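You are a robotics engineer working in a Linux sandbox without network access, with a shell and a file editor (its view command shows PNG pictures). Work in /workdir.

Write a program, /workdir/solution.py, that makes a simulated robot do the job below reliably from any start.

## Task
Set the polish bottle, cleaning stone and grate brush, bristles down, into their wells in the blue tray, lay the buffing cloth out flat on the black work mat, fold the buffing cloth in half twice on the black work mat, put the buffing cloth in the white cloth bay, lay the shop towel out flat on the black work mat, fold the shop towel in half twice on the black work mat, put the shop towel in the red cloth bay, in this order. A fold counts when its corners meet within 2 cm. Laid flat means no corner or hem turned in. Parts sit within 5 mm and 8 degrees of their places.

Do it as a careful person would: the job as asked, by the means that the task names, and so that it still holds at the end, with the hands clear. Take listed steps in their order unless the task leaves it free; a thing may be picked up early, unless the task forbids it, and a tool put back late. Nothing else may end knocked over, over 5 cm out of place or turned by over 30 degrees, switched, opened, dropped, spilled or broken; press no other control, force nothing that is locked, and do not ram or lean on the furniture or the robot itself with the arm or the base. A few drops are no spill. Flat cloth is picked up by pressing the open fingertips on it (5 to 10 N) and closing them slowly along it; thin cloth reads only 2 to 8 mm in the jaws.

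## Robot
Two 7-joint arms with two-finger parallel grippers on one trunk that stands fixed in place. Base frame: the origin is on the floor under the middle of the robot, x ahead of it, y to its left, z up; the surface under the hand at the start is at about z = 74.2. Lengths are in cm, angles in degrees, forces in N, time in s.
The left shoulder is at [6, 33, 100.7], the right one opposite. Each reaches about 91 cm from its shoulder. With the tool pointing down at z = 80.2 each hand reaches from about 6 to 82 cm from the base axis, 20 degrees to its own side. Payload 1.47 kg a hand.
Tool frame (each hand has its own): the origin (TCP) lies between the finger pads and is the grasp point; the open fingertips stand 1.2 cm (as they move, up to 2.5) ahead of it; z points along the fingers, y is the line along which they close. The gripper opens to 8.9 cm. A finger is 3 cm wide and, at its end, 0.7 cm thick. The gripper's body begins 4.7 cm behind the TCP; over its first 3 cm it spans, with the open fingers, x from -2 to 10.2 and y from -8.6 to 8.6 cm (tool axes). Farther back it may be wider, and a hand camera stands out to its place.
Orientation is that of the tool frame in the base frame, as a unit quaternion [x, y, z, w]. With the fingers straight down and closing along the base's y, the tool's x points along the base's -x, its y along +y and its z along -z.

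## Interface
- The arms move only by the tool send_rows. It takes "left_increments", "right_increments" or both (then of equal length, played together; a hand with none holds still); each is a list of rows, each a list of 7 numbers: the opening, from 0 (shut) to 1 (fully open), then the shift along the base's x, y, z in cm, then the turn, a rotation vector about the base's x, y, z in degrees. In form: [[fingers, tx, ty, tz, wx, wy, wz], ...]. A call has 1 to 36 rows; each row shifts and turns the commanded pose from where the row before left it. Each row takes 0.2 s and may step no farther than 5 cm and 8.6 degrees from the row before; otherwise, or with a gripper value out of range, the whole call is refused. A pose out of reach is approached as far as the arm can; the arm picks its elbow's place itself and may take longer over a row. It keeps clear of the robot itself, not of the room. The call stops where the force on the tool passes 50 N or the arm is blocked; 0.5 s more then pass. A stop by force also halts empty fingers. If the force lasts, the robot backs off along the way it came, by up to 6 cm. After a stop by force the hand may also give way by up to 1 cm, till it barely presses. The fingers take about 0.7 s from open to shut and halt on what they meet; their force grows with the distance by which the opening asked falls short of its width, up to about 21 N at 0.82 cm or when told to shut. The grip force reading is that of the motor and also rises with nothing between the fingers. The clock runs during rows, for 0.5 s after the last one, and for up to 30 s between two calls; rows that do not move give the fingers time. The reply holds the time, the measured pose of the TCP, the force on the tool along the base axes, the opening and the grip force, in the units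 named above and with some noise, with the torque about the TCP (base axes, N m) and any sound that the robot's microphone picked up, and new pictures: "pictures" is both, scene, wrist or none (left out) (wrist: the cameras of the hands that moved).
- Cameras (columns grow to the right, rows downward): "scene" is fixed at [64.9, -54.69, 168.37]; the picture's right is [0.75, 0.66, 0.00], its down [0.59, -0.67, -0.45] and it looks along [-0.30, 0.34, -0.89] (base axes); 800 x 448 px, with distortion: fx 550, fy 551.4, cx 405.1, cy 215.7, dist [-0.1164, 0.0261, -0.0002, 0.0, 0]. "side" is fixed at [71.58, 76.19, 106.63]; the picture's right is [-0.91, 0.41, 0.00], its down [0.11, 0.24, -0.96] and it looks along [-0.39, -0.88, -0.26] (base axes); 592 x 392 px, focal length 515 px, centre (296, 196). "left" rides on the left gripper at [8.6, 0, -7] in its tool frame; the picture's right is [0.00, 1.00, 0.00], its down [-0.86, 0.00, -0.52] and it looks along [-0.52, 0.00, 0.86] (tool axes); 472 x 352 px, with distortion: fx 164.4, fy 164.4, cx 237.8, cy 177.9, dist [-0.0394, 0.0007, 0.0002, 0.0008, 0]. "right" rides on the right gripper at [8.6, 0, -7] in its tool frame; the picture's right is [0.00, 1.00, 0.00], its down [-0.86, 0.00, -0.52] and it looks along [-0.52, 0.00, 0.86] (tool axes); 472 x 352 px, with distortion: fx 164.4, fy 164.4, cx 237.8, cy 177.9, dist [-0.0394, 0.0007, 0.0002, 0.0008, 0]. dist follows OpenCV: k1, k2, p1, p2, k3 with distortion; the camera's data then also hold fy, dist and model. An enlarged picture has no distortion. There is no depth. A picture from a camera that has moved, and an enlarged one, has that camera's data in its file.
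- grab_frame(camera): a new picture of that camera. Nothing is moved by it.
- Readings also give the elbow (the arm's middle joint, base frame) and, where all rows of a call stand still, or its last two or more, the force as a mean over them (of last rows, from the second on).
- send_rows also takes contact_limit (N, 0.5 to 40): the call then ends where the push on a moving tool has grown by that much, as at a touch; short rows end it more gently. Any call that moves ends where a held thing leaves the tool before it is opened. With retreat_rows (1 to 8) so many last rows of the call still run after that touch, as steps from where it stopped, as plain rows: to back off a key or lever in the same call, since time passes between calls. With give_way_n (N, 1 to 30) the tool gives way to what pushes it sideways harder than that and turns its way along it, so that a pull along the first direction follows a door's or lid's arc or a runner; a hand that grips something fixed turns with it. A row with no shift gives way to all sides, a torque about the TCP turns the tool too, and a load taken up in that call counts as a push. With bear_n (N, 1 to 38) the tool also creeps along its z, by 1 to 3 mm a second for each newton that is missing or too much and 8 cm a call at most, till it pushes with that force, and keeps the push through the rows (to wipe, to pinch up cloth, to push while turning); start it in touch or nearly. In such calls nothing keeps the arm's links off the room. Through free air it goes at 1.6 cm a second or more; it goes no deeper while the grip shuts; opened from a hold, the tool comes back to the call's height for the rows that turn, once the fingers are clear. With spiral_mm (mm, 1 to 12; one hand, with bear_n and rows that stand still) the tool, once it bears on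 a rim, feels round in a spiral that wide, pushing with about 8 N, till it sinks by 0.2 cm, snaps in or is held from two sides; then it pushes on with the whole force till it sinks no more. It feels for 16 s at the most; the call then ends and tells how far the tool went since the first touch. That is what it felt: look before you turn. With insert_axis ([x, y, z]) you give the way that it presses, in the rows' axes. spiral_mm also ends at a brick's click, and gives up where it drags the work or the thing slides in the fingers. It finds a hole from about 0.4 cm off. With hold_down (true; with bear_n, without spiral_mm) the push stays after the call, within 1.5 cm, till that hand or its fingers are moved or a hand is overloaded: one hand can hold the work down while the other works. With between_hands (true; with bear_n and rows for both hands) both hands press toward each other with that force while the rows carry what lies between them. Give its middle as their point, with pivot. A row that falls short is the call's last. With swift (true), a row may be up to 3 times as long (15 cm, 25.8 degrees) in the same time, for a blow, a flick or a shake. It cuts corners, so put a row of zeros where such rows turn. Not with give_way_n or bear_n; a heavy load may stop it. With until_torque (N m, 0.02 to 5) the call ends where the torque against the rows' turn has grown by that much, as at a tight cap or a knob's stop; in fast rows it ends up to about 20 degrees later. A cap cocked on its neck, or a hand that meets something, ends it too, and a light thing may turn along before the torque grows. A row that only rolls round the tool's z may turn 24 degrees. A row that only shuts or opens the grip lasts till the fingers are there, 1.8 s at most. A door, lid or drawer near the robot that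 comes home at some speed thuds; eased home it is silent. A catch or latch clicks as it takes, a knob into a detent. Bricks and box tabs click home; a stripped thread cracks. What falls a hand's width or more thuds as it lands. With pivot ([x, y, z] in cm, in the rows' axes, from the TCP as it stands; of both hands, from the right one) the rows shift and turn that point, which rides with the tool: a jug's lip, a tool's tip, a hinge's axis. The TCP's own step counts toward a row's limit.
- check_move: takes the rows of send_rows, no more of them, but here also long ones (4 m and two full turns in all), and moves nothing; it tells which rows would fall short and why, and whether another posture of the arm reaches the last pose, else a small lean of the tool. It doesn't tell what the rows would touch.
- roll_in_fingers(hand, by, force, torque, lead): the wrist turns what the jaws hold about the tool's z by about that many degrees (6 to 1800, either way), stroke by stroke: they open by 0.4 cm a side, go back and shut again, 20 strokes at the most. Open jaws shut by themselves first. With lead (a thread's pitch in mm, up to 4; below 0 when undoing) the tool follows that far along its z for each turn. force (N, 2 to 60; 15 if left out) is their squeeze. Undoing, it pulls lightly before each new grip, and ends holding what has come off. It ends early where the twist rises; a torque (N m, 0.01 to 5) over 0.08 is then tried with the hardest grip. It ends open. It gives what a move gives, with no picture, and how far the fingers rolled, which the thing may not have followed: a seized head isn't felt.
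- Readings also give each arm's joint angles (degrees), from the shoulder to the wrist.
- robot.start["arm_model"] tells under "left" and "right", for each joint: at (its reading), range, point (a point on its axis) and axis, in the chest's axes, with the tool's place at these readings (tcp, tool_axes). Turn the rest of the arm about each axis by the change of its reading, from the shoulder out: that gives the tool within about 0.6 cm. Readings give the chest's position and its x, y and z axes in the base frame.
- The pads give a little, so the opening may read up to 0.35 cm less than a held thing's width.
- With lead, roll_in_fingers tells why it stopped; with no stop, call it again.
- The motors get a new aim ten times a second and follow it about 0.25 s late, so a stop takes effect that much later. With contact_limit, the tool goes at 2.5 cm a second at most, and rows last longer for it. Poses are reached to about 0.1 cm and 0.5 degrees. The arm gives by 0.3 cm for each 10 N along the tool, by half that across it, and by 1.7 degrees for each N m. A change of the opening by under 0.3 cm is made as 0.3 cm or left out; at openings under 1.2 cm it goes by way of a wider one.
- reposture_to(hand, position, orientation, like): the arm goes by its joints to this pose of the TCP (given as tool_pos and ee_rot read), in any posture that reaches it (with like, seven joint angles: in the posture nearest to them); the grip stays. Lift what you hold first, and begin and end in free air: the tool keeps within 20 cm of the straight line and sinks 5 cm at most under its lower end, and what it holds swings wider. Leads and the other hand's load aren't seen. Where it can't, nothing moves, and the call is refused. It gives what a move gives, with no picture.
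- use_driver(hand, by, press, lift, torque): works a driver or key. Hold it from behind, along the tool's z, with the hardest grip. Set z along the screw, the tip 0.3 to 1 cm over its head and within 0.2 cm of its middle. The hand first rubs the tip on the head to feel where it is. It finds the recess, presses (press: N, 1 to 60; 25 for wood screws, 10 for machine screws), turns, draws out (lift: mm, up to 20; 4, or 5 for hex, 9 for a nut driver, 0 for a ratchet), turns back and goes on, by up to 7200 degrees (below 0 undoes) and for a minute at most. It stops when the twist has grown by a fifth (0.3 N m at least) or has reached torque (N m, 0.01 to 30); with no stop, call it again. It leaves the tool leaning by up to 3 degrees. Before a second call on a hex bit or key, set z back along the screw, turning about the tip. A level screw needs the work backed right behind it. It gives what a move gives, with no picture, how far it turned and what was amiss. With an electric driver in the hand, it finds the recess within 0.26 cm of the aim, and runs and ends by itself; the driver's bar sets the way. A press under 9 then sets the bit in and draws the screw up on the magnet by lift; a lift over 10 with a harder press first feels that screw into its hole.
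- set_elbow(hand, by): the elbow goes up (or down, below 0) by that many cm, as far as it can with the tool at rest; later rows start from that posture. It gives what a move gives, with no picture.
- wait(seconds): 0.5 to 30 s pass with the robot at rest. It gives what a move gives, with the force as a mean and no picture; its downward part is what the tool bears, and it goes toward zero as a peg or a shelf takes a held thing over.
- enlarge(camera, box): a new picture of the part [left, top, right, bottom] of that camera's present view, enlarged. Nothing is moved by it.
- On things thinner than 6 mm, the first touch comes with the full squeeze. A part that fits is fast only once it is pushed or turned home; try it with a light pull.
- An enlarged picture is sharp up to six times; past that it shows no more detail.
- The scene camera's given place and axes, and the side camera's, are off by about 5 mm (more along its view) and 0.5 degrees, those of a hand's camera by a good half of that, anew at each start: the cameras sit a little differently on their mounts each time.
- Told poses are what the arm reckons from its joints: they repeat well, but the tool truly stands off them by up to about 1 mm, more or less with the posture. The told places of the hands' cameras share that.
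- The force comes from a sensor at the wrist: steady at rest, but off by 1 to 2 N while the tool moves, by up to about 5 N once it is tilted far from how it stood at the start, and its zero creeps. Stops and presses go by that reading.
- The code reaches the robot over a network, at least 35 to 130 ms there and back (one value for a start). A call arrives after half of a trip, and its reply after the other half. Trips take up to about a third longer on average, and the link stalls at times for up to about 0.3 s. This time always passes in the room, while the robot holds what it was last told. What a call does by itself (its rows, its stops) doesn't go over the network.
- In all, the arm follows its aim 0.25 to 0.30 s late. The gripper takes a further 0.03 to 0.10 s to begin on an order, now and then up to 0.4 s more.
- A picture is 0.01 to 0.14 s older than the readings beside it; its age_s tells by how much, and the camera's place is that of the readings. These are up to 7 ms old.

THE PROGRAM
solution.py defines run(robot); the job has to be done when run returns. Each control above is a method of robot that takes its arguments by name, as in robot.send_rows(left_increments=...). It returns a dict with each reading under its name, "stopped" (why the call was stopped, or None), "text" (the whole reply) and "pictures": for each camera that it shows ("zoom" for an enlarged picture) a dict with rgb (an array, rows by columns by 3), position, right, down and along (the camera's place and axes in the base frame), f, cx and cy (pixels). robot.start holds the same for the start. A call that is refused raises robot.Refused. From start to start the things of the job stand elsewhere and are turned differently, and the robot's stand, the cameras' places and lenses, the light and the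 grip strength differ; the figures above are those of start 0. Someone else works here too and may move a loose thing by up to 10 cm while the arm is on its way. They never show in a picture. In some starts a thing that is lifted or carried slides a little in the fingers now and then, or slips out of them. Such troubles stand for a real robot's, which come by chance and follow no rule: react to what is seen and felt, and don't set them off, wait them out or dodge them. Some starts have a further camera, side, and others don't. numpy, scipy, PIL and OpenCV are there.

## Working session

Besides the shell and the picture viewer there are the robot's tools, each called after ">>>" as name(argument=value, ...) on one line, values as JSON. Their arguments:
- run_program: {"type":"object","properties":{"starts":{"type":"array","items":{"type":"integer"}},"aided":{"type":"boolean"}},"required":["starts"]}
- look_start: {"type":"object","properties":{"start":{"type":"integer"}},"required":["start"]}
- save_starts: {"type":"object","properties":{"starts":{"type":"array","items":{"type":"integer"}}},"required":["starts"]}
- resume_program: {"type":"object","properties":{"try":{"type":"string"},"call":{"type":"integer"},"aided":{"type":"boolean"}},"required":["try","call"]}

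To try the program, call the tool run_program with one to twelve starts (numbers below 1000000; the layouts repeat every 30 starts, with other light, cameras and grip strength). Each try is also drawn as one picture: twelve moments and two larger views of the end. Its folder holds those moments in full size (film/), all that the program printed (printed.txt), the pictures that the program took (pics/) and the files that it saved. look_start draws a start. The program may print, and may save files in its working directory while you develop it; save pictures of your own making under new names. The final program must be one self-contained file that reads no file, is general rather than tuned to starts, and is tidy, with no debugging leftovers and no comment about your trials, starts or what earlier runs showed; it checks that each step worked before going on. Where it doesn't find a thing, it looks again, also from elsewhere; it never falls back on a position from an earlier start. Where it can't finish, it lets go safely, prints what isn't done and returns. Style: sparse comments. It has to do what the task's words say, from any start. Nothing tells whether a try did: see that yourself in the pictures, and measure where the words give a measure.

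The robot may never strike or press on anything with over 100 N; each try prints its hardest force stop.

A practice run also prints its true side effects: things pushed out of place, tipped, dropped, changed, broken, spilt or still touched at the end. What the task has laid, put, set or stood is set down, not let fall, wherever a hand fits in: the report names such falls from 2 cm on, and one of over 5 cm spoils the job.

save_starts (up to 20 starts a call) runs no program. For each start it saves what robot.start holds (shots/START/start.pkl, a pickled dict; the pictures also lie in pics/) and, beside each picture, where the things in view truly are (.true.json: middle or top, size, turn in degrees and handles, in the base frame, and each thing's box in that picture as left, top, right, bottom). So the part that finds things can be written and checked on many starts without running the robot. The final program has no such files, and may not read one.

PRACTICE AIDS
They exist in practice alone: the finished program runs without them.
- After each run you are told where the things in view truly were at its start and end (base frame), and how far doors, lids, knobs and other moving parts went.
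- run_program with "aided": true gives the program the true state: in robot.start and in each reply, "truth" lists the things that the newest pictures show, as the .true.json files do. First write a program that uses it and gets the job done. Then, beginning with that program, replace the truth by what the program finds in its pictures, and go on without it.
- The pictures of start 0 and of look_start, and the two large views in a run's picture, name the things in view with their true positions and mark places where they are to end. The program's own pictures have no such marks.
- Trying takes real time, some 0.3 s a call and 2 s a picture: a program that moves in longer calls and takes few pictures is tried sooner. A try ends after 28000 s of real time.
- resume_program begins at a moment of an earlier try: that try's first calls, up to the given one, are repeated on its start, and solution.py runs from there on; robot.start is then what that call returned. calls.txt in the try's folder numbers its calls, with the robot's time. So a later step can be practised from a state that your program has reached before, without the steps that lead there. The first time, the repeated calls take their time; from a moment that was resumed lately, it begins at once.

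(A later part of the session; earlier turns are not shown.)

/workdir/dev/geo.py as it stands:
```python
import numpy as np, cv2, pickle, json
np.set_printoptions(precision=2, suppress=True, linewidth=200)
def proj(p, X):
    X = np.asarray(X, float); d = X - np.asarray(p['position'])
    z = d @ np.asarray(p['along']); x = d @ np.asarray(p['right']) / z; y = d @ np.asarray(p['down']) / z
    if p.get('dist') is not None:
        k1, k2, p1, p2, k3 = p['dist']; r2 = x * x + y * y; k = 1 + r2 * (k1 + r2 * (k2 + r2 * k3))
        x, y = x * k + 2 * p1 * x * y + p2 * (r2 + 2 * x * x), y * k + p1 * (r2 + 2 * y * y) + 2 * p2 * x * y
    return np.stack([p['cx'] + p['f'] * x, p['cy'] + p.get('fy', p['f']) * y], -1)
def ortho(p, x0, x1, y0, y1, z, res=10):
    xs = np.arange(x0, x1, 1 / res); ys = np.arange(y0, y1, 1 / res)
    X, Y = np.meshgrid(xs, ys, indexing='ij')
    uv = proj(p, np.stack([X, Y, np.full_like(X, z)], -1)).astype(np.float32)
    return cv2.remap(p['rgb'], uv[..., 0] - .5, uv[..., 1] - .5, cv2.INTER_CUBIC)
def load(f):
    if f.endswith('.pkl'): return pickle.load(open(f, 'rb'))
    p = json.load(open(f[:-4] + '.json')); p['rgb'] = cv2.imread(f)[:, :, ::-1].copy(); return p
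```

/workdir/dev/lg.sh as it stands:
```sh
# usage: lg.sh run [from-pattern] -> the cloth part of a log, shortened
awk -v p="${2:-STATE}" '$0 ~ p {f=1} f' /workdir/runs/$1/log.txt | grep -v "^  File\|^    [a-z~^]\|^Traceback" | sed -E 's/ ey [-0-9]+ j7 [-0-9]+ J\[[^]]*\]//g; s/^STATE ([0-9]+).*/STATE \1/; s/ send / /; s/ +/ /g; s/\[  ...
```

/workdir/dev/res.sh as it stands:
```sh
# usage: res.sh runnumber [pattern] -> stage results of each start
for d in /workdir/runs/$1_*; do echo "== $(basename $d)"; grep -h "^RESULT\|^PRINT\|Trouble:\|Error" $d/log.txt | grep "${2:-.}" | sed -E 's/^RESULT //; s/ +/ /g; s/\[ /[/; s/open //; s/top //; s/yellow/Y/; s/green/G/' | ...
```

```bash
cd /workdir; sh dev/res.sh 096 | grep -A1 "fold2 #\|bay #\|square #" | grep -v "^--" | paste - - | sed -E 's/c0 \[[^]]*\] //; s/seen area//; s/sides//; s/\t/ /' | cut -c1-170; sh dev/lg.sh 096_start1 put_away 200 | head -40
```

```text
Y fold2 #150 rel [[0.3,-0.6,1.4],[-0.4,0.6,1.1],[0.2,-0.2,0.1]] max 1.6 xy 1.4   181  [15. 13.6 14.7 13.3] gaps [0.5 1. 1.1 0.7]
Y fold2 #178 rel [[0.0,-2.2,1.6],[-0.6,0.3,1.1],[-0.2,-0.5,0.1]] max 2.7 xy 2.6   187  [15. 13.9 14.3 13.6] gaps [0.7 0.3 1.7 0.5]
Y bay #189 rel [[3.5,1.8,1.6],[0.8,1.7,1.5],[0.4,0.9,0.5]] max 4.2 xy 3.9   203  [15. 14.8 14. 15.6] gaps [0.3 0.9 0.7 1.2]
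Y square #195 rel [[1.3,0.5,1.7],[-0.9,0.5,1.3],[-0.2,0.5,0.2]] max 2.2 xy 2.2   205  [15.3 14.9 15. 13.8] gaps [0.3 1. 0.5 0.5]
G fold2 #300 rel [[13.3,-13.2,1.8],[1.1,1.5,0.0],[-1.6,-1.5,0.7]] max 19.2 xy 19.1   213  [16.5 13.3 15.9 15.8] gaps [0.8 0.5 0.9 2.4]
G bay #312 rel [[-13.4,-14.4,0.6],[-0.7,-0.7,0.4],[-1.7,1.3,0.8]] max 19.7 xy 19.7   209  [16.2 13.7 15.1 15.3] gaps [1.2 1.2 1.2 0.6]
G square #318 rel [[-13.1,-14.1,1.1],[1.0,0.1,0.1],[0.3,1.9,0.8]] max 20.9 xy 20.9   226  [16.4 15.1 15.4 16.4] gaps [0.8 0.9 0.7 1.8]
Y fold2 #160 rel [[-0.4,-0.6,1.5],[-0.8,0.3,0.3],[0.0,-0.6,0.1]] max 1.7 xy 1.2   186  [15.2 13.6 14.4 13.8] gaps [0.6 0.6 1.4 0.9]
Y bay #174 rel [[2.4,1.6,1.4],[0.9,1.2,0.7],[0.8,0.8,0.3]] max 3.2 xy 2.9   196  [14.7 14.7 14. 14.5] gaps [0.1 0.5 0.6 0.6]
Y square #180 rel [[0.8,0.3,1.4],[-0.1,0.5,0.7],[0.0,0.5,0.2]] max 1.6 xy 0.9   192  [14. 15.1 14.3 13.8] gaps [0.2 0.6 0.7 0.6]
Y fold2 #158 rel [[0.3,-0.6,1.3],[-0.8,0.4,0.6],[0.2,-0.1,0.1]] max 1.6 xy 1.5   190  [15. 14.2 15.1 13.8] gaps [0.7 0.6 2.2 0.9]
Y bay #173 rel [[2.2,2.4,1.4],[0.5,1.8,1.1],[0.0,1.1,0.7]] max 3.5 xy 3.3   197  [14.7 14.8 14.6 14.6] gaps [0.1 0.9 0.8 1. ]
Y square #179 rel [[0.7,1.4,1.2],[0.0,1.4,1.0],[0.0,0.9,0.3]] max 2.0 xy 1.6   191  [14.1 15. 14. 14.5] gaps [0.3 0.6 0.6 0.7]
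G fold2 #252 rel [[0.6,0.8,0.8],[0.1,1.9,0.0],[-1.3,0.1,0.7]] max 2.4 xy 2.3   216  [16.5 14.3 14.8 15.2] gaps [1. 0.7 0.6 1.1]
G bay #263 rel [[-1.9,-0.7,0.8],[-0.3,-0.4,0.2],[-0.6,1.2,0.9]] max 2.3 xy 2.3   214  [14.6 15.5 14.7 15.7] gaps [0.7 0.4 0.5 0.8]
G square #269 rel [[0.1,0.4,0.9],[1.3,0.7,0.0],[0.4,1.8,0.3]] max 1.9 xy 1.8   214  [14.7 14.6 15. 16.6] gaps [0.3 0.2 0.9 1.1]
Y fold2 #160 rel [[-0.6,-0.4,1.4],[-0.9,0.2,0.7],[-0.1,-0.4,0.0]] max 1.6 xy 1.0   189  [15.1 13.3 14.7 14.1] gaps [0.6 0.4 1.6 0.9]
Y bay #174 rel [[2.3,0.7,1.1],[0.7,1.2,1.0],[0.0,1.0,-0.1]] max 2.6 xy 2.4   194  [14.5 14.2 14.3 14.8] gaps [0.2 1. 0.7 1.1]
Y square #180 rel [[1.0,0.0,1.5],[0.1,0.9,1.2],[-0.4,1.0,0.2]] max 2.2 xy 1.7   193  [14.2 14.7 14.2 14.2] gaps [0.7 0.7 0.7 0.9]
G fold2 #270 rel [[1.0,0.9,0.4],[0.9,1.7,0.0],[-0.4,-0.1,0.3]] max 2.2 xy 2.2   201  [15.2 14. 14.5 15.1] gaps [0.9 0.8 0.9 1.1]
G bay #285 rel [[0.1,-1.3,0.4],[1.5,-1.4,0.0],[-0.2,0.0,0.3]] max 2.2 xy 2.2   193  [13.9 14.8 14.3 14.6] gaps [0.4 0.7 1. 0.6]
G square #291 rel [[2.0,0.1,0.2],[2.8,-0.5,0.0],[-0.1,0.1,0.1]] max 3.0 xy 3.0   192  [14.7 13.9 14.6 15. ] gaps [0.5 0.4 0.6 0.7]
Y fold2 #160 rel [[-0.3,-0.2,1.3],[-1.0,0.3,1.1],[0.3,-0.5,0.1]] max 1.8 xy 1.5   188  [16.5 14.9 14.1 12.8] gaps [0.8 1.6 2.2 0.2]
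Y bay #175 rel [[2.7,1.6,1.3],[1.2,1.6,1.4],[0.7,1.2,0.3]] max 3.4 xy 3.1   197  [14.6 14.4 14.1 15. ] gaps [0.1 0.8 0.7 0.8]
Y square #182 rel [[0.7,0.5,1.3],[0.1,0.9,1.2],[-0.2,0.8,0.0]] max 1.6 xy 0.9   190  [14. 14.4 14.3 14.7] gaps [0.3 0.6 0.4 0.5]
G fold2 #260 rel [[0.8,0.5,0.5],[0.3,1.1,0.0],[0.0,0.1,0.2]] max 1.1 xy 1.1   193  [15.9 13.7 13.8 14.5] gaps [0.8 0.9 1.4 0.4]
G bay #271 rel [[-1.6,-1.3,0.7],[-0.3,-1.6,0.4],[-0.2,-0.7,0.4]] max 2.2 xy 2.1   201  [14.8 14.7 14.6 14.8] gaps [1.1 0.8 0.3 0.9]
G square #277 rel [[0.5,0.2,0.5],[1.7,-0.3,0.2],[1.0,-0.1,0.1]] max 1.7 xy 1.7   199  [14.3 14.1 15.1 15.6] gaps [0.6 0.9 0.2 1. ]
Y fold2 #161 rel [[-0.3,-0.4,1.4],[-0.8,0.3,0.4],[0.5,-0.4,0.1]] max 1.5 xy 1.5   189  [14.9 13.2 15. 14.3] gaps [0.7 0.9 1.8 1.1]
Y bay #175 rel [[2.4,1.8,1.3],[0.7,2.1,0.7],[0.4,0.9,0.8]] max 3.3 xy 3.0   202  [15. 15.5 14.7 15. ] gaps [0.1 1. 1.5 2.3]
Y square #181 rel [[0.2,0.7,1.3],[-1.1,1.1,0.7],[-0.3,0.5,0.1]] max 1.7 xy 1.6   200  [15.6 14.4 14. 15. ] gaps [0.9 1. 0.7 1.2]
G fold2 #264 rel [[0.9,0.1,0.7],[0.4,1.0,0.1],[-0.2,0.3,0.2]] max 1.2 xy 1.1   200  [15.6 13.5 14.5 14.7] gaps [0.8 0.5 0.6 0.6]
G bay #276 rel [[-2.0,-1.4,0.6],[0.0,-1.6,0.3],[0.1,-0.3,0.8]] max 2.5 xy 2.4   209  [15.2 15.2 15. 14.5] gaps [1. 1.1 0.2 1.3]
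G square #282 rel [[0.1,0.0,0.9],[1.4,-0.3,0.4],[0.6,0.0,0.5]] max 1.5 xy 1.4   199  [14.5 14.1 15. 15.1] gaps [0.5 0.4 0.3 1. ]
Y fold2 #156 rel [[-0.6,-0.5,1.5],[-0.6,0.4,0.5],[0.0,-0.6,0.0]] max 1.7 xy 1.2   179  [15. 13.2 14.4 13.5] gaps [0.6 1.2 1.1 0.4]
Y bay #171 rel [[2.3,1.4,1.3],[0.7,1.6,0.7],[0.4,0.5,0.4]] max 3.0 xy 2.7   196  [14.9 14.3 13.5 15.3] gaps [0.2 0.7 0.8 0.9]
Y square #178 rel [[0.4,0.3,1.3],[-0.3,1.1,0.7],[0.1,0.3,0.1]] max 1.4 xy 1.1   188  [14.4 14.6 13.7 14.4] gaps [0.5 0.6 0.3 0.6]
G fold2 #263 rel [[1.1,0.3,0.5],[0.7,1.0,0.2],[-0.2,0.0,0.2]] max 1.4 xy 1.3   195  [15.4 13.8 14. 15.4] gaps [1. 1.1 1.1 1.1]
G bay #275 rel [[-1.5,-2.3,0.6],[0.1,-2.7,0.3],[0.0,-1.1,1.1]] max 2.8 xy 2.7   205  [15.2 15.2 14.5 14.8] gaps [1.2 1.4 0.3 0.8]
G square #281 rel [[0.1,-0.8,0.9],[1.2,-1.5,0.0],[0.4,-0.7,0.5]] max 1.9 xy 1.9   198  [14.6 13.9 14.9 15.7] gaps [0.6 1. 0.8 1.2]
Y fold2 #156 rel [[-0.1,-0.4,1.2],[-0.7,0.2,1.0],[0.5,-0.2,0.1]] max 1.6 xy 1.3   181  [15.2 12.1 15.1 13.6] gaps [0.9 0.8 1. 0.5]
Y bay #169 rel [[2.3,1.4,1.0],[0.8,1.7,0.8],[0.5,1.5,0.0]] max 2.9 xy 2.7   195  [14.8 14.6 14.1 15.1] gaps [0. 1. 1.2 1.2]
Y square #175 rel [[0.0,-0.1,1.2],[-1.3,0.1,1.0],[-0.1,1.3,0.0]] max 2.0 xy 1.7   201  [15.3 15.2 14.1 14.3] gaps [0.4 0.9 1.1 1.4]
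G fold2 #258 rel [[0.4,1.1,0.4],[0.2,1.7,0.0],[-0.2,0.0,0.2]] max 1.8 xy 1.7   203  [15.4 14.3 14.1 15.2] gaps [0.7 1.1 1.1 0.5]
G bay #269 rel [[0.2,-1.0,0.5],[1.5,-1.4,0.0],[0.0,-0.4,0.2]] max 2.1 xy 2.1   191  [13.8 14.4 14.3 14.8] gaps [0.5 0.7 0.8 0.8]
G square #275 rel [[2.2,0.5,0.3],[2.7,-0.6,0.0],[0.8,0.2,0.1]] max 2.8 xy 2.8   196  [14.6 14.4 14.3 15.1] gaps [0.5 0.8 0.5 0.6]
put_away (buffing cloth [area 181 corners [[26.2,1.5],[41.1,0.2],[42.3,13.8],[27.7,14.7]] sides [14.96 13.63 14.69 13.3 ] gaps [0.49 0.99 1.11 0.71]])
 #151 t263.9 l [42.16 38. 97.94] F[0.0,-0.1,0.1] op 2.38 gf 0.0 
 #152 t265.4 repo {'hand': 'left','position': [42.16,38.0,97.94],'orientation': [1.0,-0.002,0.002,-0.002],'like': [7.872614918841183,np.float64(-21.541823871277725),0,134.9,0,68.4,9.4]} l [42.19 37.98
aim (buffing cloth [area 181 corners [[26.2,1.5],[41.1,0.2],[42.3,13.8],[27.7,14.7]] sides [14.96 13.63 14.69 13.3 ] gaps [0.49 0.99 1.11 0.71]] )
 #153 t268.2 r [33.35 2.07 85.95] F[0.0,0.2,0.0] op 2.42 gf 0.1 
 #154 look right
 -> aim {right:[[33.33 1.02] yaw -4]}
 #155 t275.8 r [33.43 1.9 77.13] F[0.0,0.4,-0.1] op 1.29 gf 0.2 
 #156 t277.2 r [33.35 1.58 76.88] F[0.4,1.0,2.4] op 0.27 gf 25.0 
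RESULT hook scooped op 0.27 2.38 gf 25.0
 #157 t281.4 r [33.93 11.5 103.94] F[0.1,0.2,-0.4] op 0.23 gf 25.5 
 #158 t288.6 r [39.82 -31.36 103.96] F[0.1,0.2,-0.1] op 0.23 gf 24.7 
 #159 t292.1 r [26.86 -34.47 100.73] F[-0.1,0.4,-0.4] op 0.23 gf 24.9 11 (right hand): the arm was blocked (forearm on something o the right forearm leant on something,up to 45 N
PRINT buffing cloth: stopped in row 11 (right hand): the arm was blocked (forearm on something outside); the commanded pose is now the measured one
lay_down ()
 #160 t295.7 r [36.22 -0.14 103.97] F[-0.3,0.2,-0.5] op 0.23 gf 24.0 
 #161 t299.1 r [45.9 -0.08 78.53] F[-0.7,-0.5,1.7] op 0.23 gf 24.4 
 #162 t301.2 r [45.9 -0.15 82.05] F[0.1,-0.1,0.0] op 1.83 gf 0.0 
inspect (buffing cloth)
 #163 t306.6 l [42.11 11.82 94. ] F[-0.1,0.2,-0.3] op 2.38 gf 0.0 r [42.1 -12.21 93.88] F[-0.1,0.1,-0.2] op 1.83 gf 0.0 
 #164 look left
 true [[44.0,-6.7,74.3],[39.9,-5.2,75.1],[40.7,-5.5,74.3],[43.3,-6.1,74.5]] d [4.4 1.2 2.7 0.9 3.5 3.6] open 0.19 top 78.2
 #165 look right
 -> inspect [area 123 corners [[39.7,-5.4],[48.5,-7.5],[49.3,7.0],[37.6,7.4]] sides [9.02 14.51 11.69 12.9 ] gaps [0.53 1.47 1.09 1.05]]
RESULT yellow tospread #165 open 0.19 top 78.2 [[44.0,-6.7,74.3],[39.9,-5.2,75.1],[40.7,-5.5,74.3],[43.3,-6.1,74.5]]
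RESULT seen area 123 sides [9. 14.5 11.7 12.9] gaps [0.5 1.5 1.1 1. ]
STATE 165
spread (buffing cloth [area 123 corners [[39.7,-5.4],[48.5,-7.5],[49.3,7.0],[37.6,7.4]] sides [9.02 14.51 11.69 12.9 ] gaps [0.53 1.47 1.09 1.05]])
aim (buffing cloth [area 123 corners [[39.7,-5.4],[48.5,-7.5],[49.3,7.0],[37.6,7.4]] sides [9.02 14.51 11.69 12.9 ] gaps [0.53 1.47 1.09 1.05]] )
 #166 t308.0 l [48.49 7.49 85.71] F[2.2,33.1,1.4] op 2.38 gf 0.1 r [47.72 -7.78 85.46] F[-2.0,-33.1,-2.0] op 1.83 gf 0.1 
PRINT buffing cloth: a hand fell short of its place
lay_down ()
inspect (buffing cloth)
 #167 t309.4 l [42.6 10.12 94.2 ] F[0.1,0.0,0.1] op 2.38 gf 0.2 r [43.2 -9.73 94.58] F[-0.3,-0.5,-0.1] op 1.83 gf 0.0 
PRINT buffing cloth: a hand fell short of its place
lay_down ()
inspect (buffing cloth)
 #168 t310.2 l [43.54 12.17 94.04] F[0.1,0.1,-0.2] op 2.38 gf 0.0 r [43.54 -11.78 93.96] F[0.3,-0.7,-0.6] op 1.83 gf 0.1 
 #169 look left
 #170 look right
```

```bash
cd /workdir; cat dev/rf.py; cat dev/pk.py; grep -n "forearm" runs/096_start1/log.txt | head -3; grep -A14 "^put_away" runs/096_start1/log.txt | cut -c1-220; grep -B1 -A6 "hook scooped" runs/096_start1/log.txt | cut -c1-250
```

```text
import sys, re, glob, pickle, ast
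exec(''.join(open(f).read() for f in sorted(glob.glob('/workdir/src/p[0-8]*.py'))))
np.set_printoptions(precision=1, suppress=True, linewidth=200)
def view(d, n):
    p = pickle.load(open(f'{d}/v{n:03d}.pkl', 'rb')); m = Mount(); m.offset, m.white = p['offset'], p['white']
    return View(p, m, p['pose'][p['hand'] + '_opening']), p
def sheet_at(d, n, cloth, count=2):
    vs = [view(d, k) for k in range(n - count + 1, n + 1)]
    c = np.array([t for _, p in vs for t in p['truth'] if t['name'] == cloth.name][-1]['own_corners'])
    a = c[:, :2].mean(0)
    return find_sheet(cloth, [v for v, _ in vs], Grid(a - 30, a + 30, .15), MAT + .1), c
def stages(d):
    out = {}
    for l in open(d + '/log.txt'):
        m = re.match(r'RESULT (yellow|green) (\w+) #(\d+)', l)
        if m: out[m[1], m[2]] = int(m[3])
    return out
import sys; sys.path.insert(0,'/workdir/dev')
from geo import *
# usage: pk.py cols width files...
cols, w = int(sys.argv[1]), int(sys.argv[2]); ims = []
for f in sys.argv[3:]:
    im = load(f)['rgb'][:, :, ::-1]; im = cv2.resize(im, (w, int(im.shape[0] * w / im.shape[1])), interpolation=cv2.INTER_CUBIC if w > im.shape[1] else cv2.INTER_AREA)
    cv2.putText(im, '/'.join(f.split('/')[-2:])[4:-4], (4, 14), 0, .5, (0, 255, 255), 1); ims.append(im)
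h = max(i.shape[0] for i in ims); ims = [np.vstack([i, np.zeros((h - i.shape[0], w, 3), np.uint8)]) for i in ims]
ims += [np.zeros((h, w, 3), np.uint8)] * (-len(ims) % cols)
cv2.imwrite('/workdir/view/m.png', np.vstack([np.hstack(ims[i:i + cols]) for i in range(0, len(ims), cols)]))
380:   #159 t292.1 send  r [ 26.86 -34.47 100.73] F[-0.1, 0.4, -0.4] op 0.23 gf 24.9 ey -47 j7 111 J[37, -52, -27, 144, -18] 11 (right hand): the arm was blocked (forearm on something o the right forearm leant on something, up to 45 N
381:PRINT buffing cloth: stopped in row 11 (right hand): the arm was blocked (forearm on something outside); the commanded pose is now the measured one
put_away (buffing cloth [area 181 corners [[26.2, 1.5], [41.1, 0.2], [42.3, 13.8], [27.7, 14.7]] sides [14.96 13.63 14.69 13.3 ] gaps [0.49 0.99 1.11 0.71]])
   #151 t263.9 send  l [42.16 38.   97.94] F[0.0, -0.1, 0.1] op 2.38 gf 0.0 ey 42 j7 9 J[39, -28, -41, 135, -20] 
   #152 t265.4 repo {'hand': 'left', 'position': [42.16, 38.0, 97.94], 'orientation': [1.0, -0.002, 0.002, -0.002], 'like': [7.872614918841183, np.float64(-21.541823871277725), 0, 134.9, 0, 68.4, 9.4]} l [42.19 37.98 97.
aim (buffing cloth [area 181 corners [[26.2, 1.5], [41.1, 0.2], [42.3, 13.8], [27.7, 14.7]] sides [14.96 13.63 14.69 13.3 ] gaps [0.49 0.99 1.11 0.71]] )
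   #153 t268.2 send  r [33.35  2.07 85.95] F[0.0, 0.2, 0.0] op 2.42 gf 0.1 ey -27 j7 -124 J[50, 4, 3, 131, -1] 
   #154 look right
 -> aim {right:[[33.33  1.02] yaw -4]}
   #155 t275.8 send  r [33.43  1.9  77.13] F[0.0, 0.4, -0.1] op 1.29 gf 0.2 ey -35 j7 -148 J[158, -34, -119, 154, 1] 
   #156 t277.2 send  r [33.35  1.58 76.88] F[0.4, 1.0, 2.4] op 0.27 gf 25.0 ey -35 j7 -148 J[159, -34, -119, 154, 1] 
RESULT   hook scooped op 0.27 2.38 gf 25.0
   #157 t281.4 send  r [ 33.93  11.5  103.94] F[0.1, 0.2, -0.4] op 0.23 gf 25.5 ey -29 j7 -98 J[175, -31, -98, 92, -30] 
   #158 t288.6 send  r [ 39.82 -31.36 103.96] F[0.1, 0.2, -0.1] op 0.23 gf 24.7 ey -45 j7 112 J[49, -35, -35, 130, -20] 
   #159 t292.1 send  r [ 26.86 -34.47 100.73] F[-0.1, 0.4, -0.4] op 0.23 gf 24.9 ey -47 j7 111 J[37, -52, -27, 144, -18] 11 (right hand): the arm was blocked (forearm on something o the right forearm leant on something, 
PRINT buffing cloth: stopped in row 11 (right hand): the arm was blocked (forearm on something outside); the commanded pose is now the measured one
lay_down ()
   #156 t277.2 send  r [33.35  1.58 76.88] F[0.4, 1.0, 2.4] op 0.27 gf 25.0 ey -35 j7 -148 J[159, -34, -119, 154, 1] 
RESULT   hook scooped op 0.27 2.38 gf 25.0
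   #157 t281.4 send  r [ 33.93  11.5  103.94] F[0.1, 0.2, -0.4] op 0.23 gf 25.5 ey -29 j7 -98 J[175, -31, -98, 92, -30] 
   #158 t288.6 send  r [ 39.82 -31.36 103.96] F[0.1, 0.2, -0.1] op 0.23 gf 24.7 ey -45 j7 112 J[49, -35, -35, 130, -20] 
   #159 t292.1 send  r [ 26.86 -34.47 100.73] F[-0.1, 0.4, -0.4] op 0.23 gf 24.9 ey -47 j7 111 J[37, -52, -27, 144, -18] 11 (right hand): the arm was blocked (forearm on something o the right forearm leant on something, up to 45 N
PRINT buffing cloth: stopped in row 11 (right hand): the arm was blocked (forearm on something outside); the commanded pose is now the measured one
lay_down ()
   #160 t295.7 send  r [ 36.22  -0.14 103.97] F[-0.3, 0.2, -0.5] op 0.23 gf 24.0 ey -32 j7 137 J[49, -6, -2, 112, 0] 
```

```bash
cd /workdir; python3 dev/pk.py 3 472 runs/096_start2/v174.pkl runs/096_start2/v285.pkl runs/096_start20/v271.pkl runs/096_start2/v181.pkl runs/096_start2/v292.pkl runs/096_start20/v278.pkl; cp view/m.png view/a.png; ls runs/096_start1/film | head -20
```

```text
00_0s.png
01_21s.png
02_44s.png
03_71s.png
04_87s.png
05_109s.png
06_131s.png
07_158s.png
08_185s.png
09_231s.png
10_276s.png
11_321s.png
```

View /workdir/view/a.png

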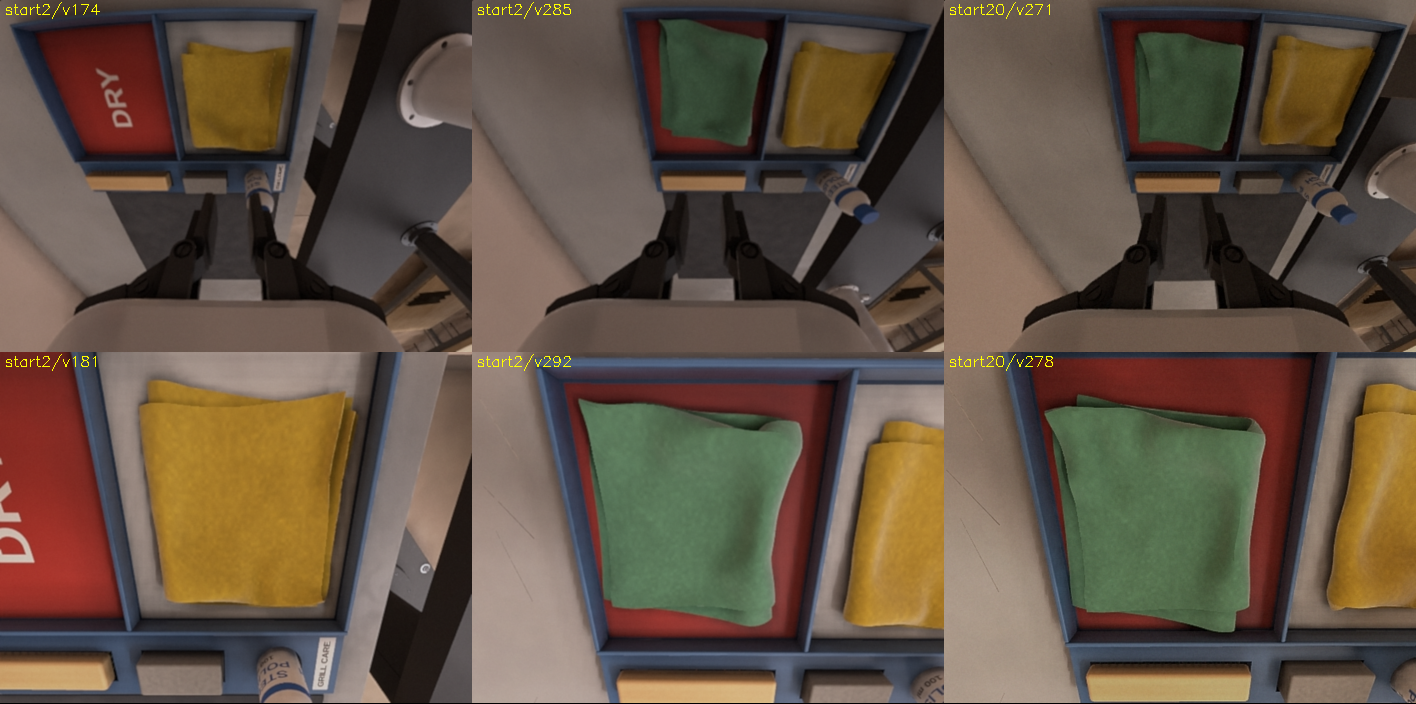

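```bash
cd /workdir; cat src/p1_vision.py | sed -n 1,135p; grep -h -A3 "hook scooped" runs/096_start{5,20,2,15}/log.txt | grep "send" | cut -c1-140
```

```text
# ---------------------------------------------------------------- pictures

class Mount:
    """What is learnt about one camera: its offset from the told place, and its colour cast."""

    def __init__(self):
        self.offset = np.zeros(6)
        self.white = None


class View:
    def __init__(self, picture, mount, opening=None):
        self.mount, self.opening = mount, opening
        self.told_axes = np.array([picture[k] for k in ('right', 'down', 'along')], float)
        self.told_place = vec(picture['position'])
        self.focal = vec(picture['f'], picture.get('fy') or picture['f'])
        self.centre = vec(picture['cx'], picture['cy']) - .5
        self.dist = picture.get('dist')
        self.rgb = cv2.GaussianBlur(np.asarray(picture['rgb'], np.float32)[..., :3], (0, 0), .6) + 4
        if mount.white is None:
            mount.white = self.neutral()
        self.rgb /= mount.white

    @property
    def place(self):
        return self.told_place + self.mount.offset[:3] @ self.told_axes

    @property
    def axes(self):
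        return turn(self.mount.offset[3:]) @ self.told_axes

    def neutral(self):
        """The cast of the grey table and the black mat, which fill most of the work area."""
        rgb, seen = self.plan(Grid((25, -45), (70, 45), 1), TABLE)
        tint = np.log(rgb[seen] / rgb[seen][:, 1:2])
        mode = vec(.1, 0, -.1)
        for radius in (.4, .25, .15, .1, .1):
            near = np.linalg.norm(tint - mode, axis=1) < radius
            mode = np.median(tint[near], axis=0) if near.any() else mode
        return np.exp(mode).astype(np.float32)

    def project(self, points):
        """Pixels of these points, and whether they are in view and clear of the own hand."""
        q = (np.asarray(points, float) - self.place) @ self.axes.T
        depth = np.maximum(q[..., 2], 1e-3)
        x, y = np.clip(q[..., 0] / depth, -2, 2), np.clip(q[..., 1] / depth, -2, 2)
        seen = q[..., 2] > 1
        if self.opening is not None:
            gap = (self.opening / 2 - .2) / 13
            seen &= (y < .08 + .08 * (self.opening / 8.9) ** 3) | ((np.abs(x) < gap) & (y < .6))
        if self.dist is not None:
            k1, k2, p1, p2, k3 = self.dist
            r2 = x * x + y * y
            k = 1 + r2 * (k1 + r2 * (k2 + r2 * k3))
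            x, y = x * k + 2 * p1 * x * y + p2 * (r2 + 2 * x * x), y * k + p1 * (r2 + 2 * y * y) + 2 * p2 * x * y
        uv = np.stack([x, y], -1) * self.focal + self.centre
        seen &= ((uv > 1) & (uv < vec(self.rgb.shape[1::-1]) - 2)).all(-1)
        return uv, seen

    def sample(self, uv):
        return cv2.remap(self.rgb, uv.astype(np.float32), None, cv2.INTER_LINEAR, borderMode=cv2.BORDER_REPLICATE)

    def plan(self, grid, z):
        """The picture as seen from straight above, true for things at height z."""
        uv, seen = self.project(np.dstack([grid.xy, np.full(grid.shape, z)]))
        return self.sample(uv), seen


class Grid:
    """Cells over the table; rows run along x, columns along y."""

    def __init__(self, low, high, cell):
        self.low, self.cell = vec(low), cell
        self.xy = np.dstack(np.meshgrid(*(np.arange(a, b, cell) for a, b in zip(low, high)), indexing='ij'))
        self.shape = self.xy.shape[:2]


def ramp(v, a, b):
    return np.clip((v - a) / (b - a), 0, 1)


def colour(name, rgb):
    """How surely each pixel has that colour, from 0 to 1, whatever its brightness."""
    red, blue = np.log(rgb[..., 0] / rgb[..., 1]), np.log(rgb[..., 2] / rgb[..., 1])
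    if name == 'red':
        return ramp(red, .5, .7)
    if name == 'blue':
        return ramp(blue - red, .3, .5)
    if name == 'tan':
        return ramp(red, .06, .12) * ramp(red, .5, .4) * ramp(blue, -.15, -.25) * ramp(blue, -.85, -.7)
    if name == 'yellow':
        return ramp(blue, -.45, -.68) * ramp(red, -.1, 0)
    if name == 'green':
        return ramp(red + blue, -.18, -.38) * ramp(red, -.02, -.12) * ramp(blue, .05, -.05)
    return ramp(np.hypot(red, blue), .25, .12)


# ---------------------------------------------------------------- rigid things

def rectangle(length, width, centre=(0, 0)):
    return np.array([[1, 1], [-1, 1], [-1, -1], [1, -1]]) * vec(length, width) / 2 + centre


def circle(radius, centre=(0, 0), sides=16):
    return np.array([toward(a) for a in np.arange(sides) * 360 / sides]) * radius + centre


def layers(*rings):
    return np.vstack([np.c_[ring, np.full(len(ring), z)] for ring, z in rings])


def box_faces(*size):
    square = layers((rectangle(1, 1), .5))
    return [np.roll(square * (1, 1, side), k, 1) * size for k in range(3) for side in (1, -1)]


class Pose:
    def __init__(self, place, axes):
        self.place, self.axes = vec(place), np.asarray(axes, float)

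    def apply(self, points):
        return points @ self.axes.T + self.place

    def moved(self, step):
        return Pose(self.place + step[:3], turn(step[3:]) @ self.axes)


class Model:
    """A thing as convex solids, seen by their silhouettes, as faces of a box, and as flat rings that are dark inside."""

    def __init__(self, solids=(), rings=(), faces=(), spacing=.35):
        self.solids, self.rings, self.faces, self.spacing = solids, rings, faces, spacing

    def outline(self, view, pose, floor=0):
        """Points on the visible edges, their outward directions in the picture, and whether the outside is brighter."""
   #165 t292.7 send  r [ 34.66   6.7  103.75] F[0.1, 0.5, 0.0] op 0.3 gf 28.1 ey -31 j7 -115 J[156, -15, -94, 103, -15] 
   #166 t300.0 send  r [ 40.06 -36.44 104.07] F[0.1, 0.4, -0.3] op 0.27 gf 27.9 ey -43 j7 102 J[37, -33, -33, 130, -18] 
   #167 t307.4 send  r [ 37.71 -40.39  77.75] F[-0.7, 0.4, 0.3] op 0.27 gf 28.2 ey -27 j7 70 J[36, 23, -47, 131, 11] 
   #269 t485.5 send  r [ 34.52   5.38 103.75] F[-0.1, 0.8, -0.3] op 0.3 gf 27.8 ey -29 j7 53 J[38, 0, 15, 105, 0] 
   #270 t489.1 send  r [ 49.57 -36.47 104.09] F[-0.2, 0.4, -0.2] op 0.3 gf 28.3 ey -34 j7 88 J[10, -8, -13, 114, -3] 
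   #271 t495.4 send  r [ 43.54 -40.38  77.93] F[1.7, -0.2, 2.5] op 0.34 gf 28.3 ey -33 j7 -51 J[8, 6, -13, 148, 137] 
   #169 t302.1 send  r [ 33.9    2.14 103.98] F[-0.3, 0.1, -0.9] op 0.3 gf 27.4 ey -35 j7 -121 J[120, -14, -62, 111, -13] 
   #170 t309.5 send  r [ 39.98 -41.38 104.01] F[-0.7, 0.0, -0.7] op 0.27 gf 28.0 ey -40 j7 91 J[26, -30, -31, 129, -15] 
   #171 t316.9 send  r [ 37.71 -45.19  77.85] F[-1.2, 0.0, 0.0] op 0.27 gf 28.0 ey -30 j7 67 J[25, 23, -41, 129, 6] 
   #266 t481.5 send  r [ 34.14   0.83 103.72] F[-0.4, 0.1, -0.9] op 0.34 gf 28.4 ey -31 j7 46 J[35, -8, 15, 113, 2] 
   #267 t485.0 send  r [ 49.61 -41.34 104.09] F[-0.7, -0.5, -0.4] op 0.34 gf 28.0 ey -34 j7 81 J[6, -7, -15, 112, -3] 
   #268 t491.4 send  r [ 43.53 -45.26  77.94] F[0.8, -0.1, 0.5] op 0.34 gf 28.4 ey -34 j7 -40 J[-3, 6, -10, 148, 119] 
   #169 t302.4 send  r [ 40.82  17.21 103.74] F[-0.3, -0.4, -0.8] op 0.24 gf 28.2 ey -19 j7 -116 J[39, 31, 25, 65, -13] 
   #170 t309.5 send  r [ 40.2  -26.32 104.16] F[-0.2, -0.1, 0.0] op 0.24 gf 27.6 ey -33 j7 99 J[3, -25, 7, 129, 2] 
   #171 t316.3 send  r [ 42.76 -30.31  77.84] F[-1.4, 0.4, 0.9] op 0.24 gf 27.8 ey -33 j7 93 J[1, 22, 3, 121, 1] 
   #279 t510.1 send  r [ 40.52  16.39 103.54] F[0.0, -0.4, -0.5] op 0.53 gf 16.9 ey -17 j7 54 J[64, 28, -14, 69, 6] 
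   #280 t513.6 send  r [ 54.62 -26.33 104.02] F[0.1, -0.2, -0.4] op 0.44 gf 27.9 ey -31 j7 97 J[42, 2, -34, 103, 0] 
   #281 t520.0 send  r [ 48.49 -30.34  77.93] F[2.0, -1.2, 1.7] op 0.44 gf 28.5 ey -33 j7 75 J[-8, 13, 19, 159, 23] 
   #167 t303.4 send  r [ 39.03  11.56 103.91] F[0.2, 0.2, -0.4] op 0.24 gf 23.0 ey -26 j7 -115 J[17, 20, 45, 86, -15] 
   #168 t310.6 send  r [ 40.09 -31.31 103.97] F[0.1, 0.6, -0.4] op 0.24 gf 22.7 ey -24 j7 78 J[-34, -32, 29, 130, 15] 
   #169 t317.4 send  r [ 42.72 -35.43  77.82] F[-0.4, 0.5, 0.7] op 0.29 gf 22.9 ey -40 j7 99 J[-34, 26, 32, 121, -15] 
   #258 t490.6 send  r [ 40.69  11.21 103.65] F[0.2, 0.4, -0.6] op 0.35 gf 28.6 ey -22 j7 53 J[61, 18, -11, 83, 3] 
   #259 t494.2 send  r [ 54.66 -31.26 104.04] F[0.1, 1.1, 0.1] op 0.35 gf 28.0 ey -32 j7 92 J[34, 2, -32, 104, 0] 
   #260 t500.7 send  r [ 48.62 -35.31  77.89] F[2.1, 0.4, 2.3] op 0.35 gf 28.1 ey -43 j7 35 J[-56, 26, 64, 154, 52] 
```

View /workdir/runs/096_start1/film.png

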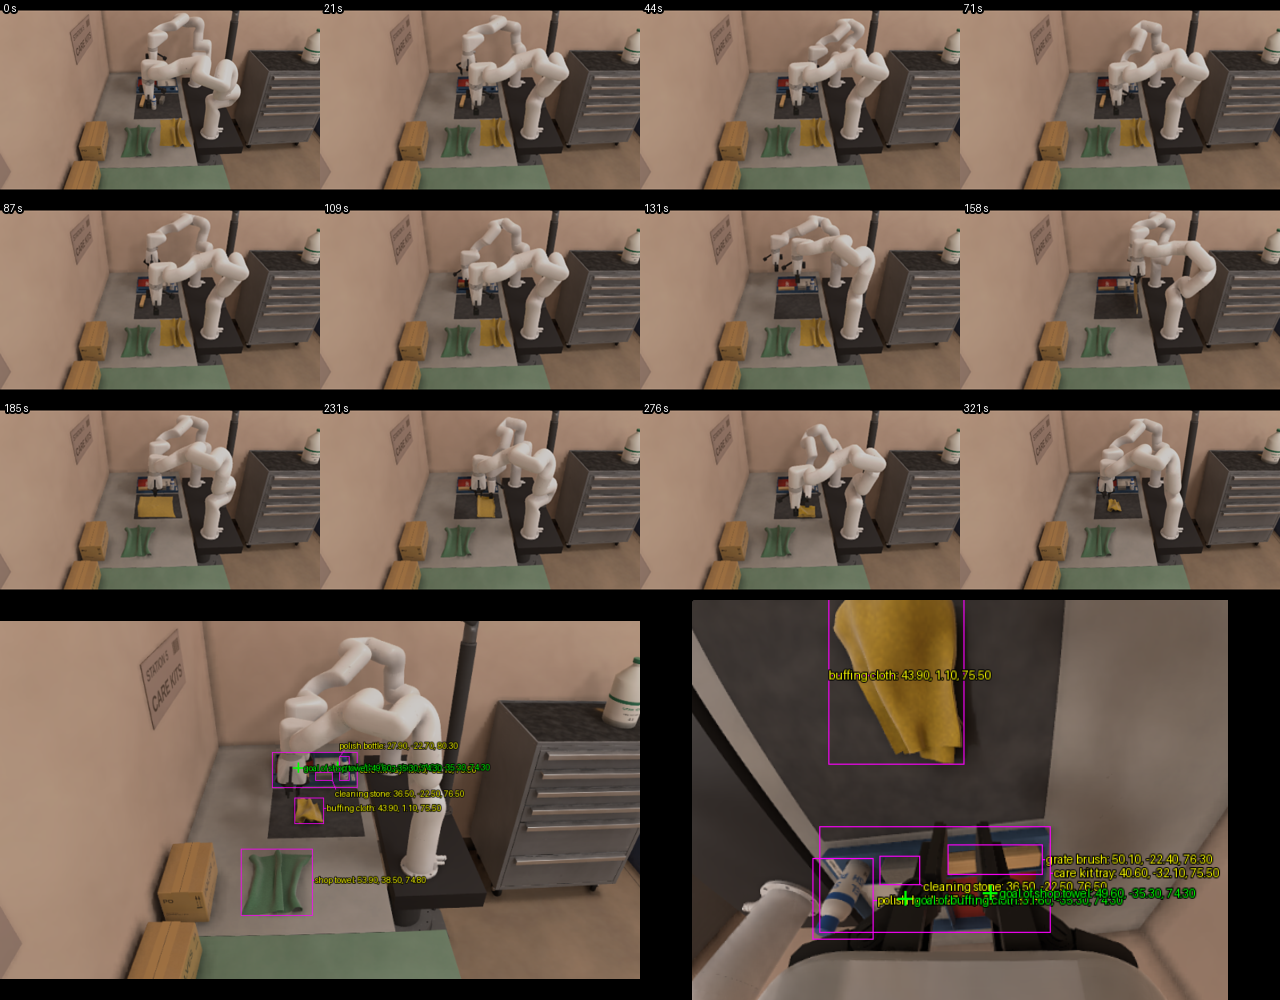

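```bash
cd /workdir; sh dev/lg.sh 096_start4 second_fold 230 | head -32; echo; sh dev/lg.sh 096_start12 "green fold1" 200 | head -26
```

```text
second_fold (buffing cloth [area 371 corners [[35.5,-23.2],[49.5,-24.2],[49.5,3.8],[35.8,4.6]] sides [14. 28.05 13.68 27.76] gaps [0.21 0.37 0.49 0.23]] [area 732 corners [[35.7,-23.1],[63.3,-24.2],[63.5,3.3],[35.7,4.5]] sides [27
aim (buffing cloth [area 371 corners [[35.5,-23.2],[49.5,-24.2],[49.5,3.8],[35.8,4.6]] sides [14. 28.05 13.68 27.76] gaps [0.21 0.37 0.49 0.23]] )
 #130 t230.9 r [37.45 -22. 86.02] F[-0.3,0.0,0.6] op 2.42 gf 0.1 
 #131 look right
 -> aim {right:[[37.36 -23.1 ] yaw -4]}
pinch ({right:[[37.36 -23.1 ] yaw -4]})
 #132 t232.3 r [37.48 -22.14 77.37] F[0.2,0.2,0.2] op 4.72 gf 0.1 
 #133 t233.6 r [37.4 -22.14 76.8 ] F[-0.1,-0.1,0.4] op 4.72 gf 0.0 
 #134 t237.2 {'bear_n': 6} r [37.53 -20.37 76.68] F[-1.7,-4.6,8.0] op 1.01 gf 9.4 
 #135 t238.2 r [37.42 -20.33 76.73] F[0.6,-0.6,0.9] op 1.01 gf 9.5 
 #136 t239.3 r [37.41 -20.33 76.74] F[-0.3,-0.3,0.7] op 0.28 gf 27.8 
 #137 zoom right
 true [[35.7,4.7,74.3],[36.2,-19.9,74.3],[36.1,-20.1,76.3],[36.3,4.3,75.5]] d [24.6 2. 24.4 1.4 24.9 24.2] open 0.47 top 77.1
RESULT hook right op 0.28 2.34 gf 27.8
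 #138 t242.9 r [37.5 -20.42 77.06] F[-0.4,-0.1,-0.1] op 0.24 gf 27.7 
 #139 t244.2 r [36.79 -20.38 77.31] F[0.1,-0.2,0.4] op 0.24 gf 28.3 
aim (buffing cloth [area 371 corners [[35.5,-23.2],[49.5,-24.2],[49.5,3.8],[35.8,4.6]] sides [14. 28.05 13.68 27.76] gaps [0.21 0.37 0.49 0.23]] )
 #140 t247.2 l [47.82 -22.77 86.11] F[0.6,-0.3,-0.3] op 2.34 gf 0.0 
 #141 look left
 true [[35.9,4.6,74.3],[36.3,-20.4,74.6],[35.6,-20.3,76.2],[36.4,4.2,75.5]] d [25. 1.7 24.5 1.4 25. 24.6] open 0.45 top 78.3
PRINT buffing cloth: the cloth is not where it was
lay_down ()
 #142 t254.2 r [36.04 -20.27 81.7 ] F[-0.2,-0.1,0.5] op 1.85 gf 0.0 right hand out of reach,approached as far as the arm can: row 6 (row 6: the arm would meet the other arm; short by 0.3 cm and 3.0 degrees)
inspect (buffing cloth)
 #143 t258.3 l [42.38 2.33 93.92] F[0.1,-0.5,0.0] op 2.34 gf 0.0 r [42.41 -21.81 93.92] F[-0.4,-0.2,0.3] op 1.85 gf 0.1 
 #144 t259.1 repo {'hand': 'left','position': [42.38,2.33,93.92],'orientation': [0.707,0.707,0.0,0.002],'like': [-40.13241697387271,np.float64(2.60100688917088),0,118.7,0,58.5,132.3]} l [42.4 2.31 93.91] F[0.4,-0.3,0.0] op 2.34 gf
 #145 look left
 true [[35.9,4.6,74.3],[36.0,-20.9,74.2],[35.1,-21.7,76.8],[36.4,4.2,75.5]] d [25.5 2.9 26. 1.4 26.4 25.1] open 0.47 top 77.3
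 #146 look right
 -> inspect [area 353 corners [[34.0,-22.8],[45.5,-25.1],[50.2,3.2],[36.0,4.6]] sides [11.64 28.66 14.3 27.45] gaps [0.45 1.26 0.85 0.22]]
RESULT yellow tospread #146 open 0.47 top 77.3 [[35.9,4.6,74.3],[36.0,-20.9,74.2],[35.1,-21.7,76.8],[36.4,4.2,75.5]]
RESULT seen area 353 sides [11.6 28.7 14.3 27.4] gaps [0.5 1.3 0.9 0.2]

RESULT green fold1 #275 [-0.9,0.6,1.3] [0.3,0.6,1.2] max 1.7
RESULT seen area 398 sides [14.3 28.7 14.5 28.6] gaps [0.4 0.4 0.5 0.6]
STATE 275
second_fold (shop towel [area 398 corners [[35.1,-13.6],[49.4,-14.6],[50.2,14.1],[35.8,15.0]] sides [14.31 28.68 14.46 28.57] gaps [0.36 0.37 0.51 0.56]] [area 741 corners [[36.1,-13.8],[63.2,-14.3],[
aim (shop towel [area 398 corners [[35.1,-13.6],[49.4,-14.6],[50.2,14.1],[35.8,15.0]] sides [14.31 28.68 14.46 28.57] gaps [0.36 0.37 0.51 0.56]] )
 #276 t502.8 r [37.66 -14.17 86.07] F[0.0,0.4,0.3] op 2.35 gf 0.1 
 #277 look right
 -> aim {right:[[37.78 -13.61] yaw -6]}
pinch ({right:[[37.78 -13.61] yaw -6]})
 #278 t504.1 r [37.76 -13.54 77.42] F[0.6,0.4,-0.1] op 2.96 gf 0.0 
 #279 t505.4 r [37.76 -13.56 77. ] F[0.4,0.3,0.5] op 2.96 gf 0.1 
 #280 t508.9 {'bear_n': 6} r [38.03 -12.42 76.94] F[0.3,-1.0,8.6] op 0.75 gf 0.1 
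 #281 t510.7 r [37.9 -12.51 76.92] F[0.4,0.8,1.6] op 0.03 gf 0.6 
 #282 t516.3 r [37.9 -12.5 76.92] F[0.0,0.0,1.9] op 0.0 gf 8.5 
 #283 t517.3 r [37.9 -12.51 76.93] F[-0.2,0.3,2.2] op 0.35 gf 0.0 
 #284 t518.3 r [37.91 -12.5 76.9 ] F[0.4,0.4,2.4] op 0.0 gf 17.0 
PRINT shop towel: the cloth is not in the fingers
lay_down ()
 #285 t520.5 r [37.9 -12.85 81.98] F[0.4,0.4,0.3] op 1.77 gf 0.0 
inspect (shop towel)
 #286 t523.8 l [42.51 12.23 93.99] F[-0.2,-0.4,-0.3] op 2.41 gf 0.0 r [42.47 -11.72 93.94] F[-0.1,0.3,0.1] op 1.77 gf 0.1 
 #287 look left
 true [[36.1,14.3,74.3],[36.6,-13.4,74.7],[35.1,-12.3,75.0],[36.4,14.9,75.5]] d [27.7 1.9 27.2 1.4 26.6 28.3] open 0.51 top 76.0
 #288 look right
 -> inspect [area 397 corners [[34.7,-13.5],[49.2,-14.7],[50.4,14.1],[35.9,14.9]] sides [14.58 28.78 14.51 28.39] gaps [1.09 0.4 0.55 0.46]]
RESULT misses {'right': array([0.23,0.28]),'left': array([1.42,0.28])}
```

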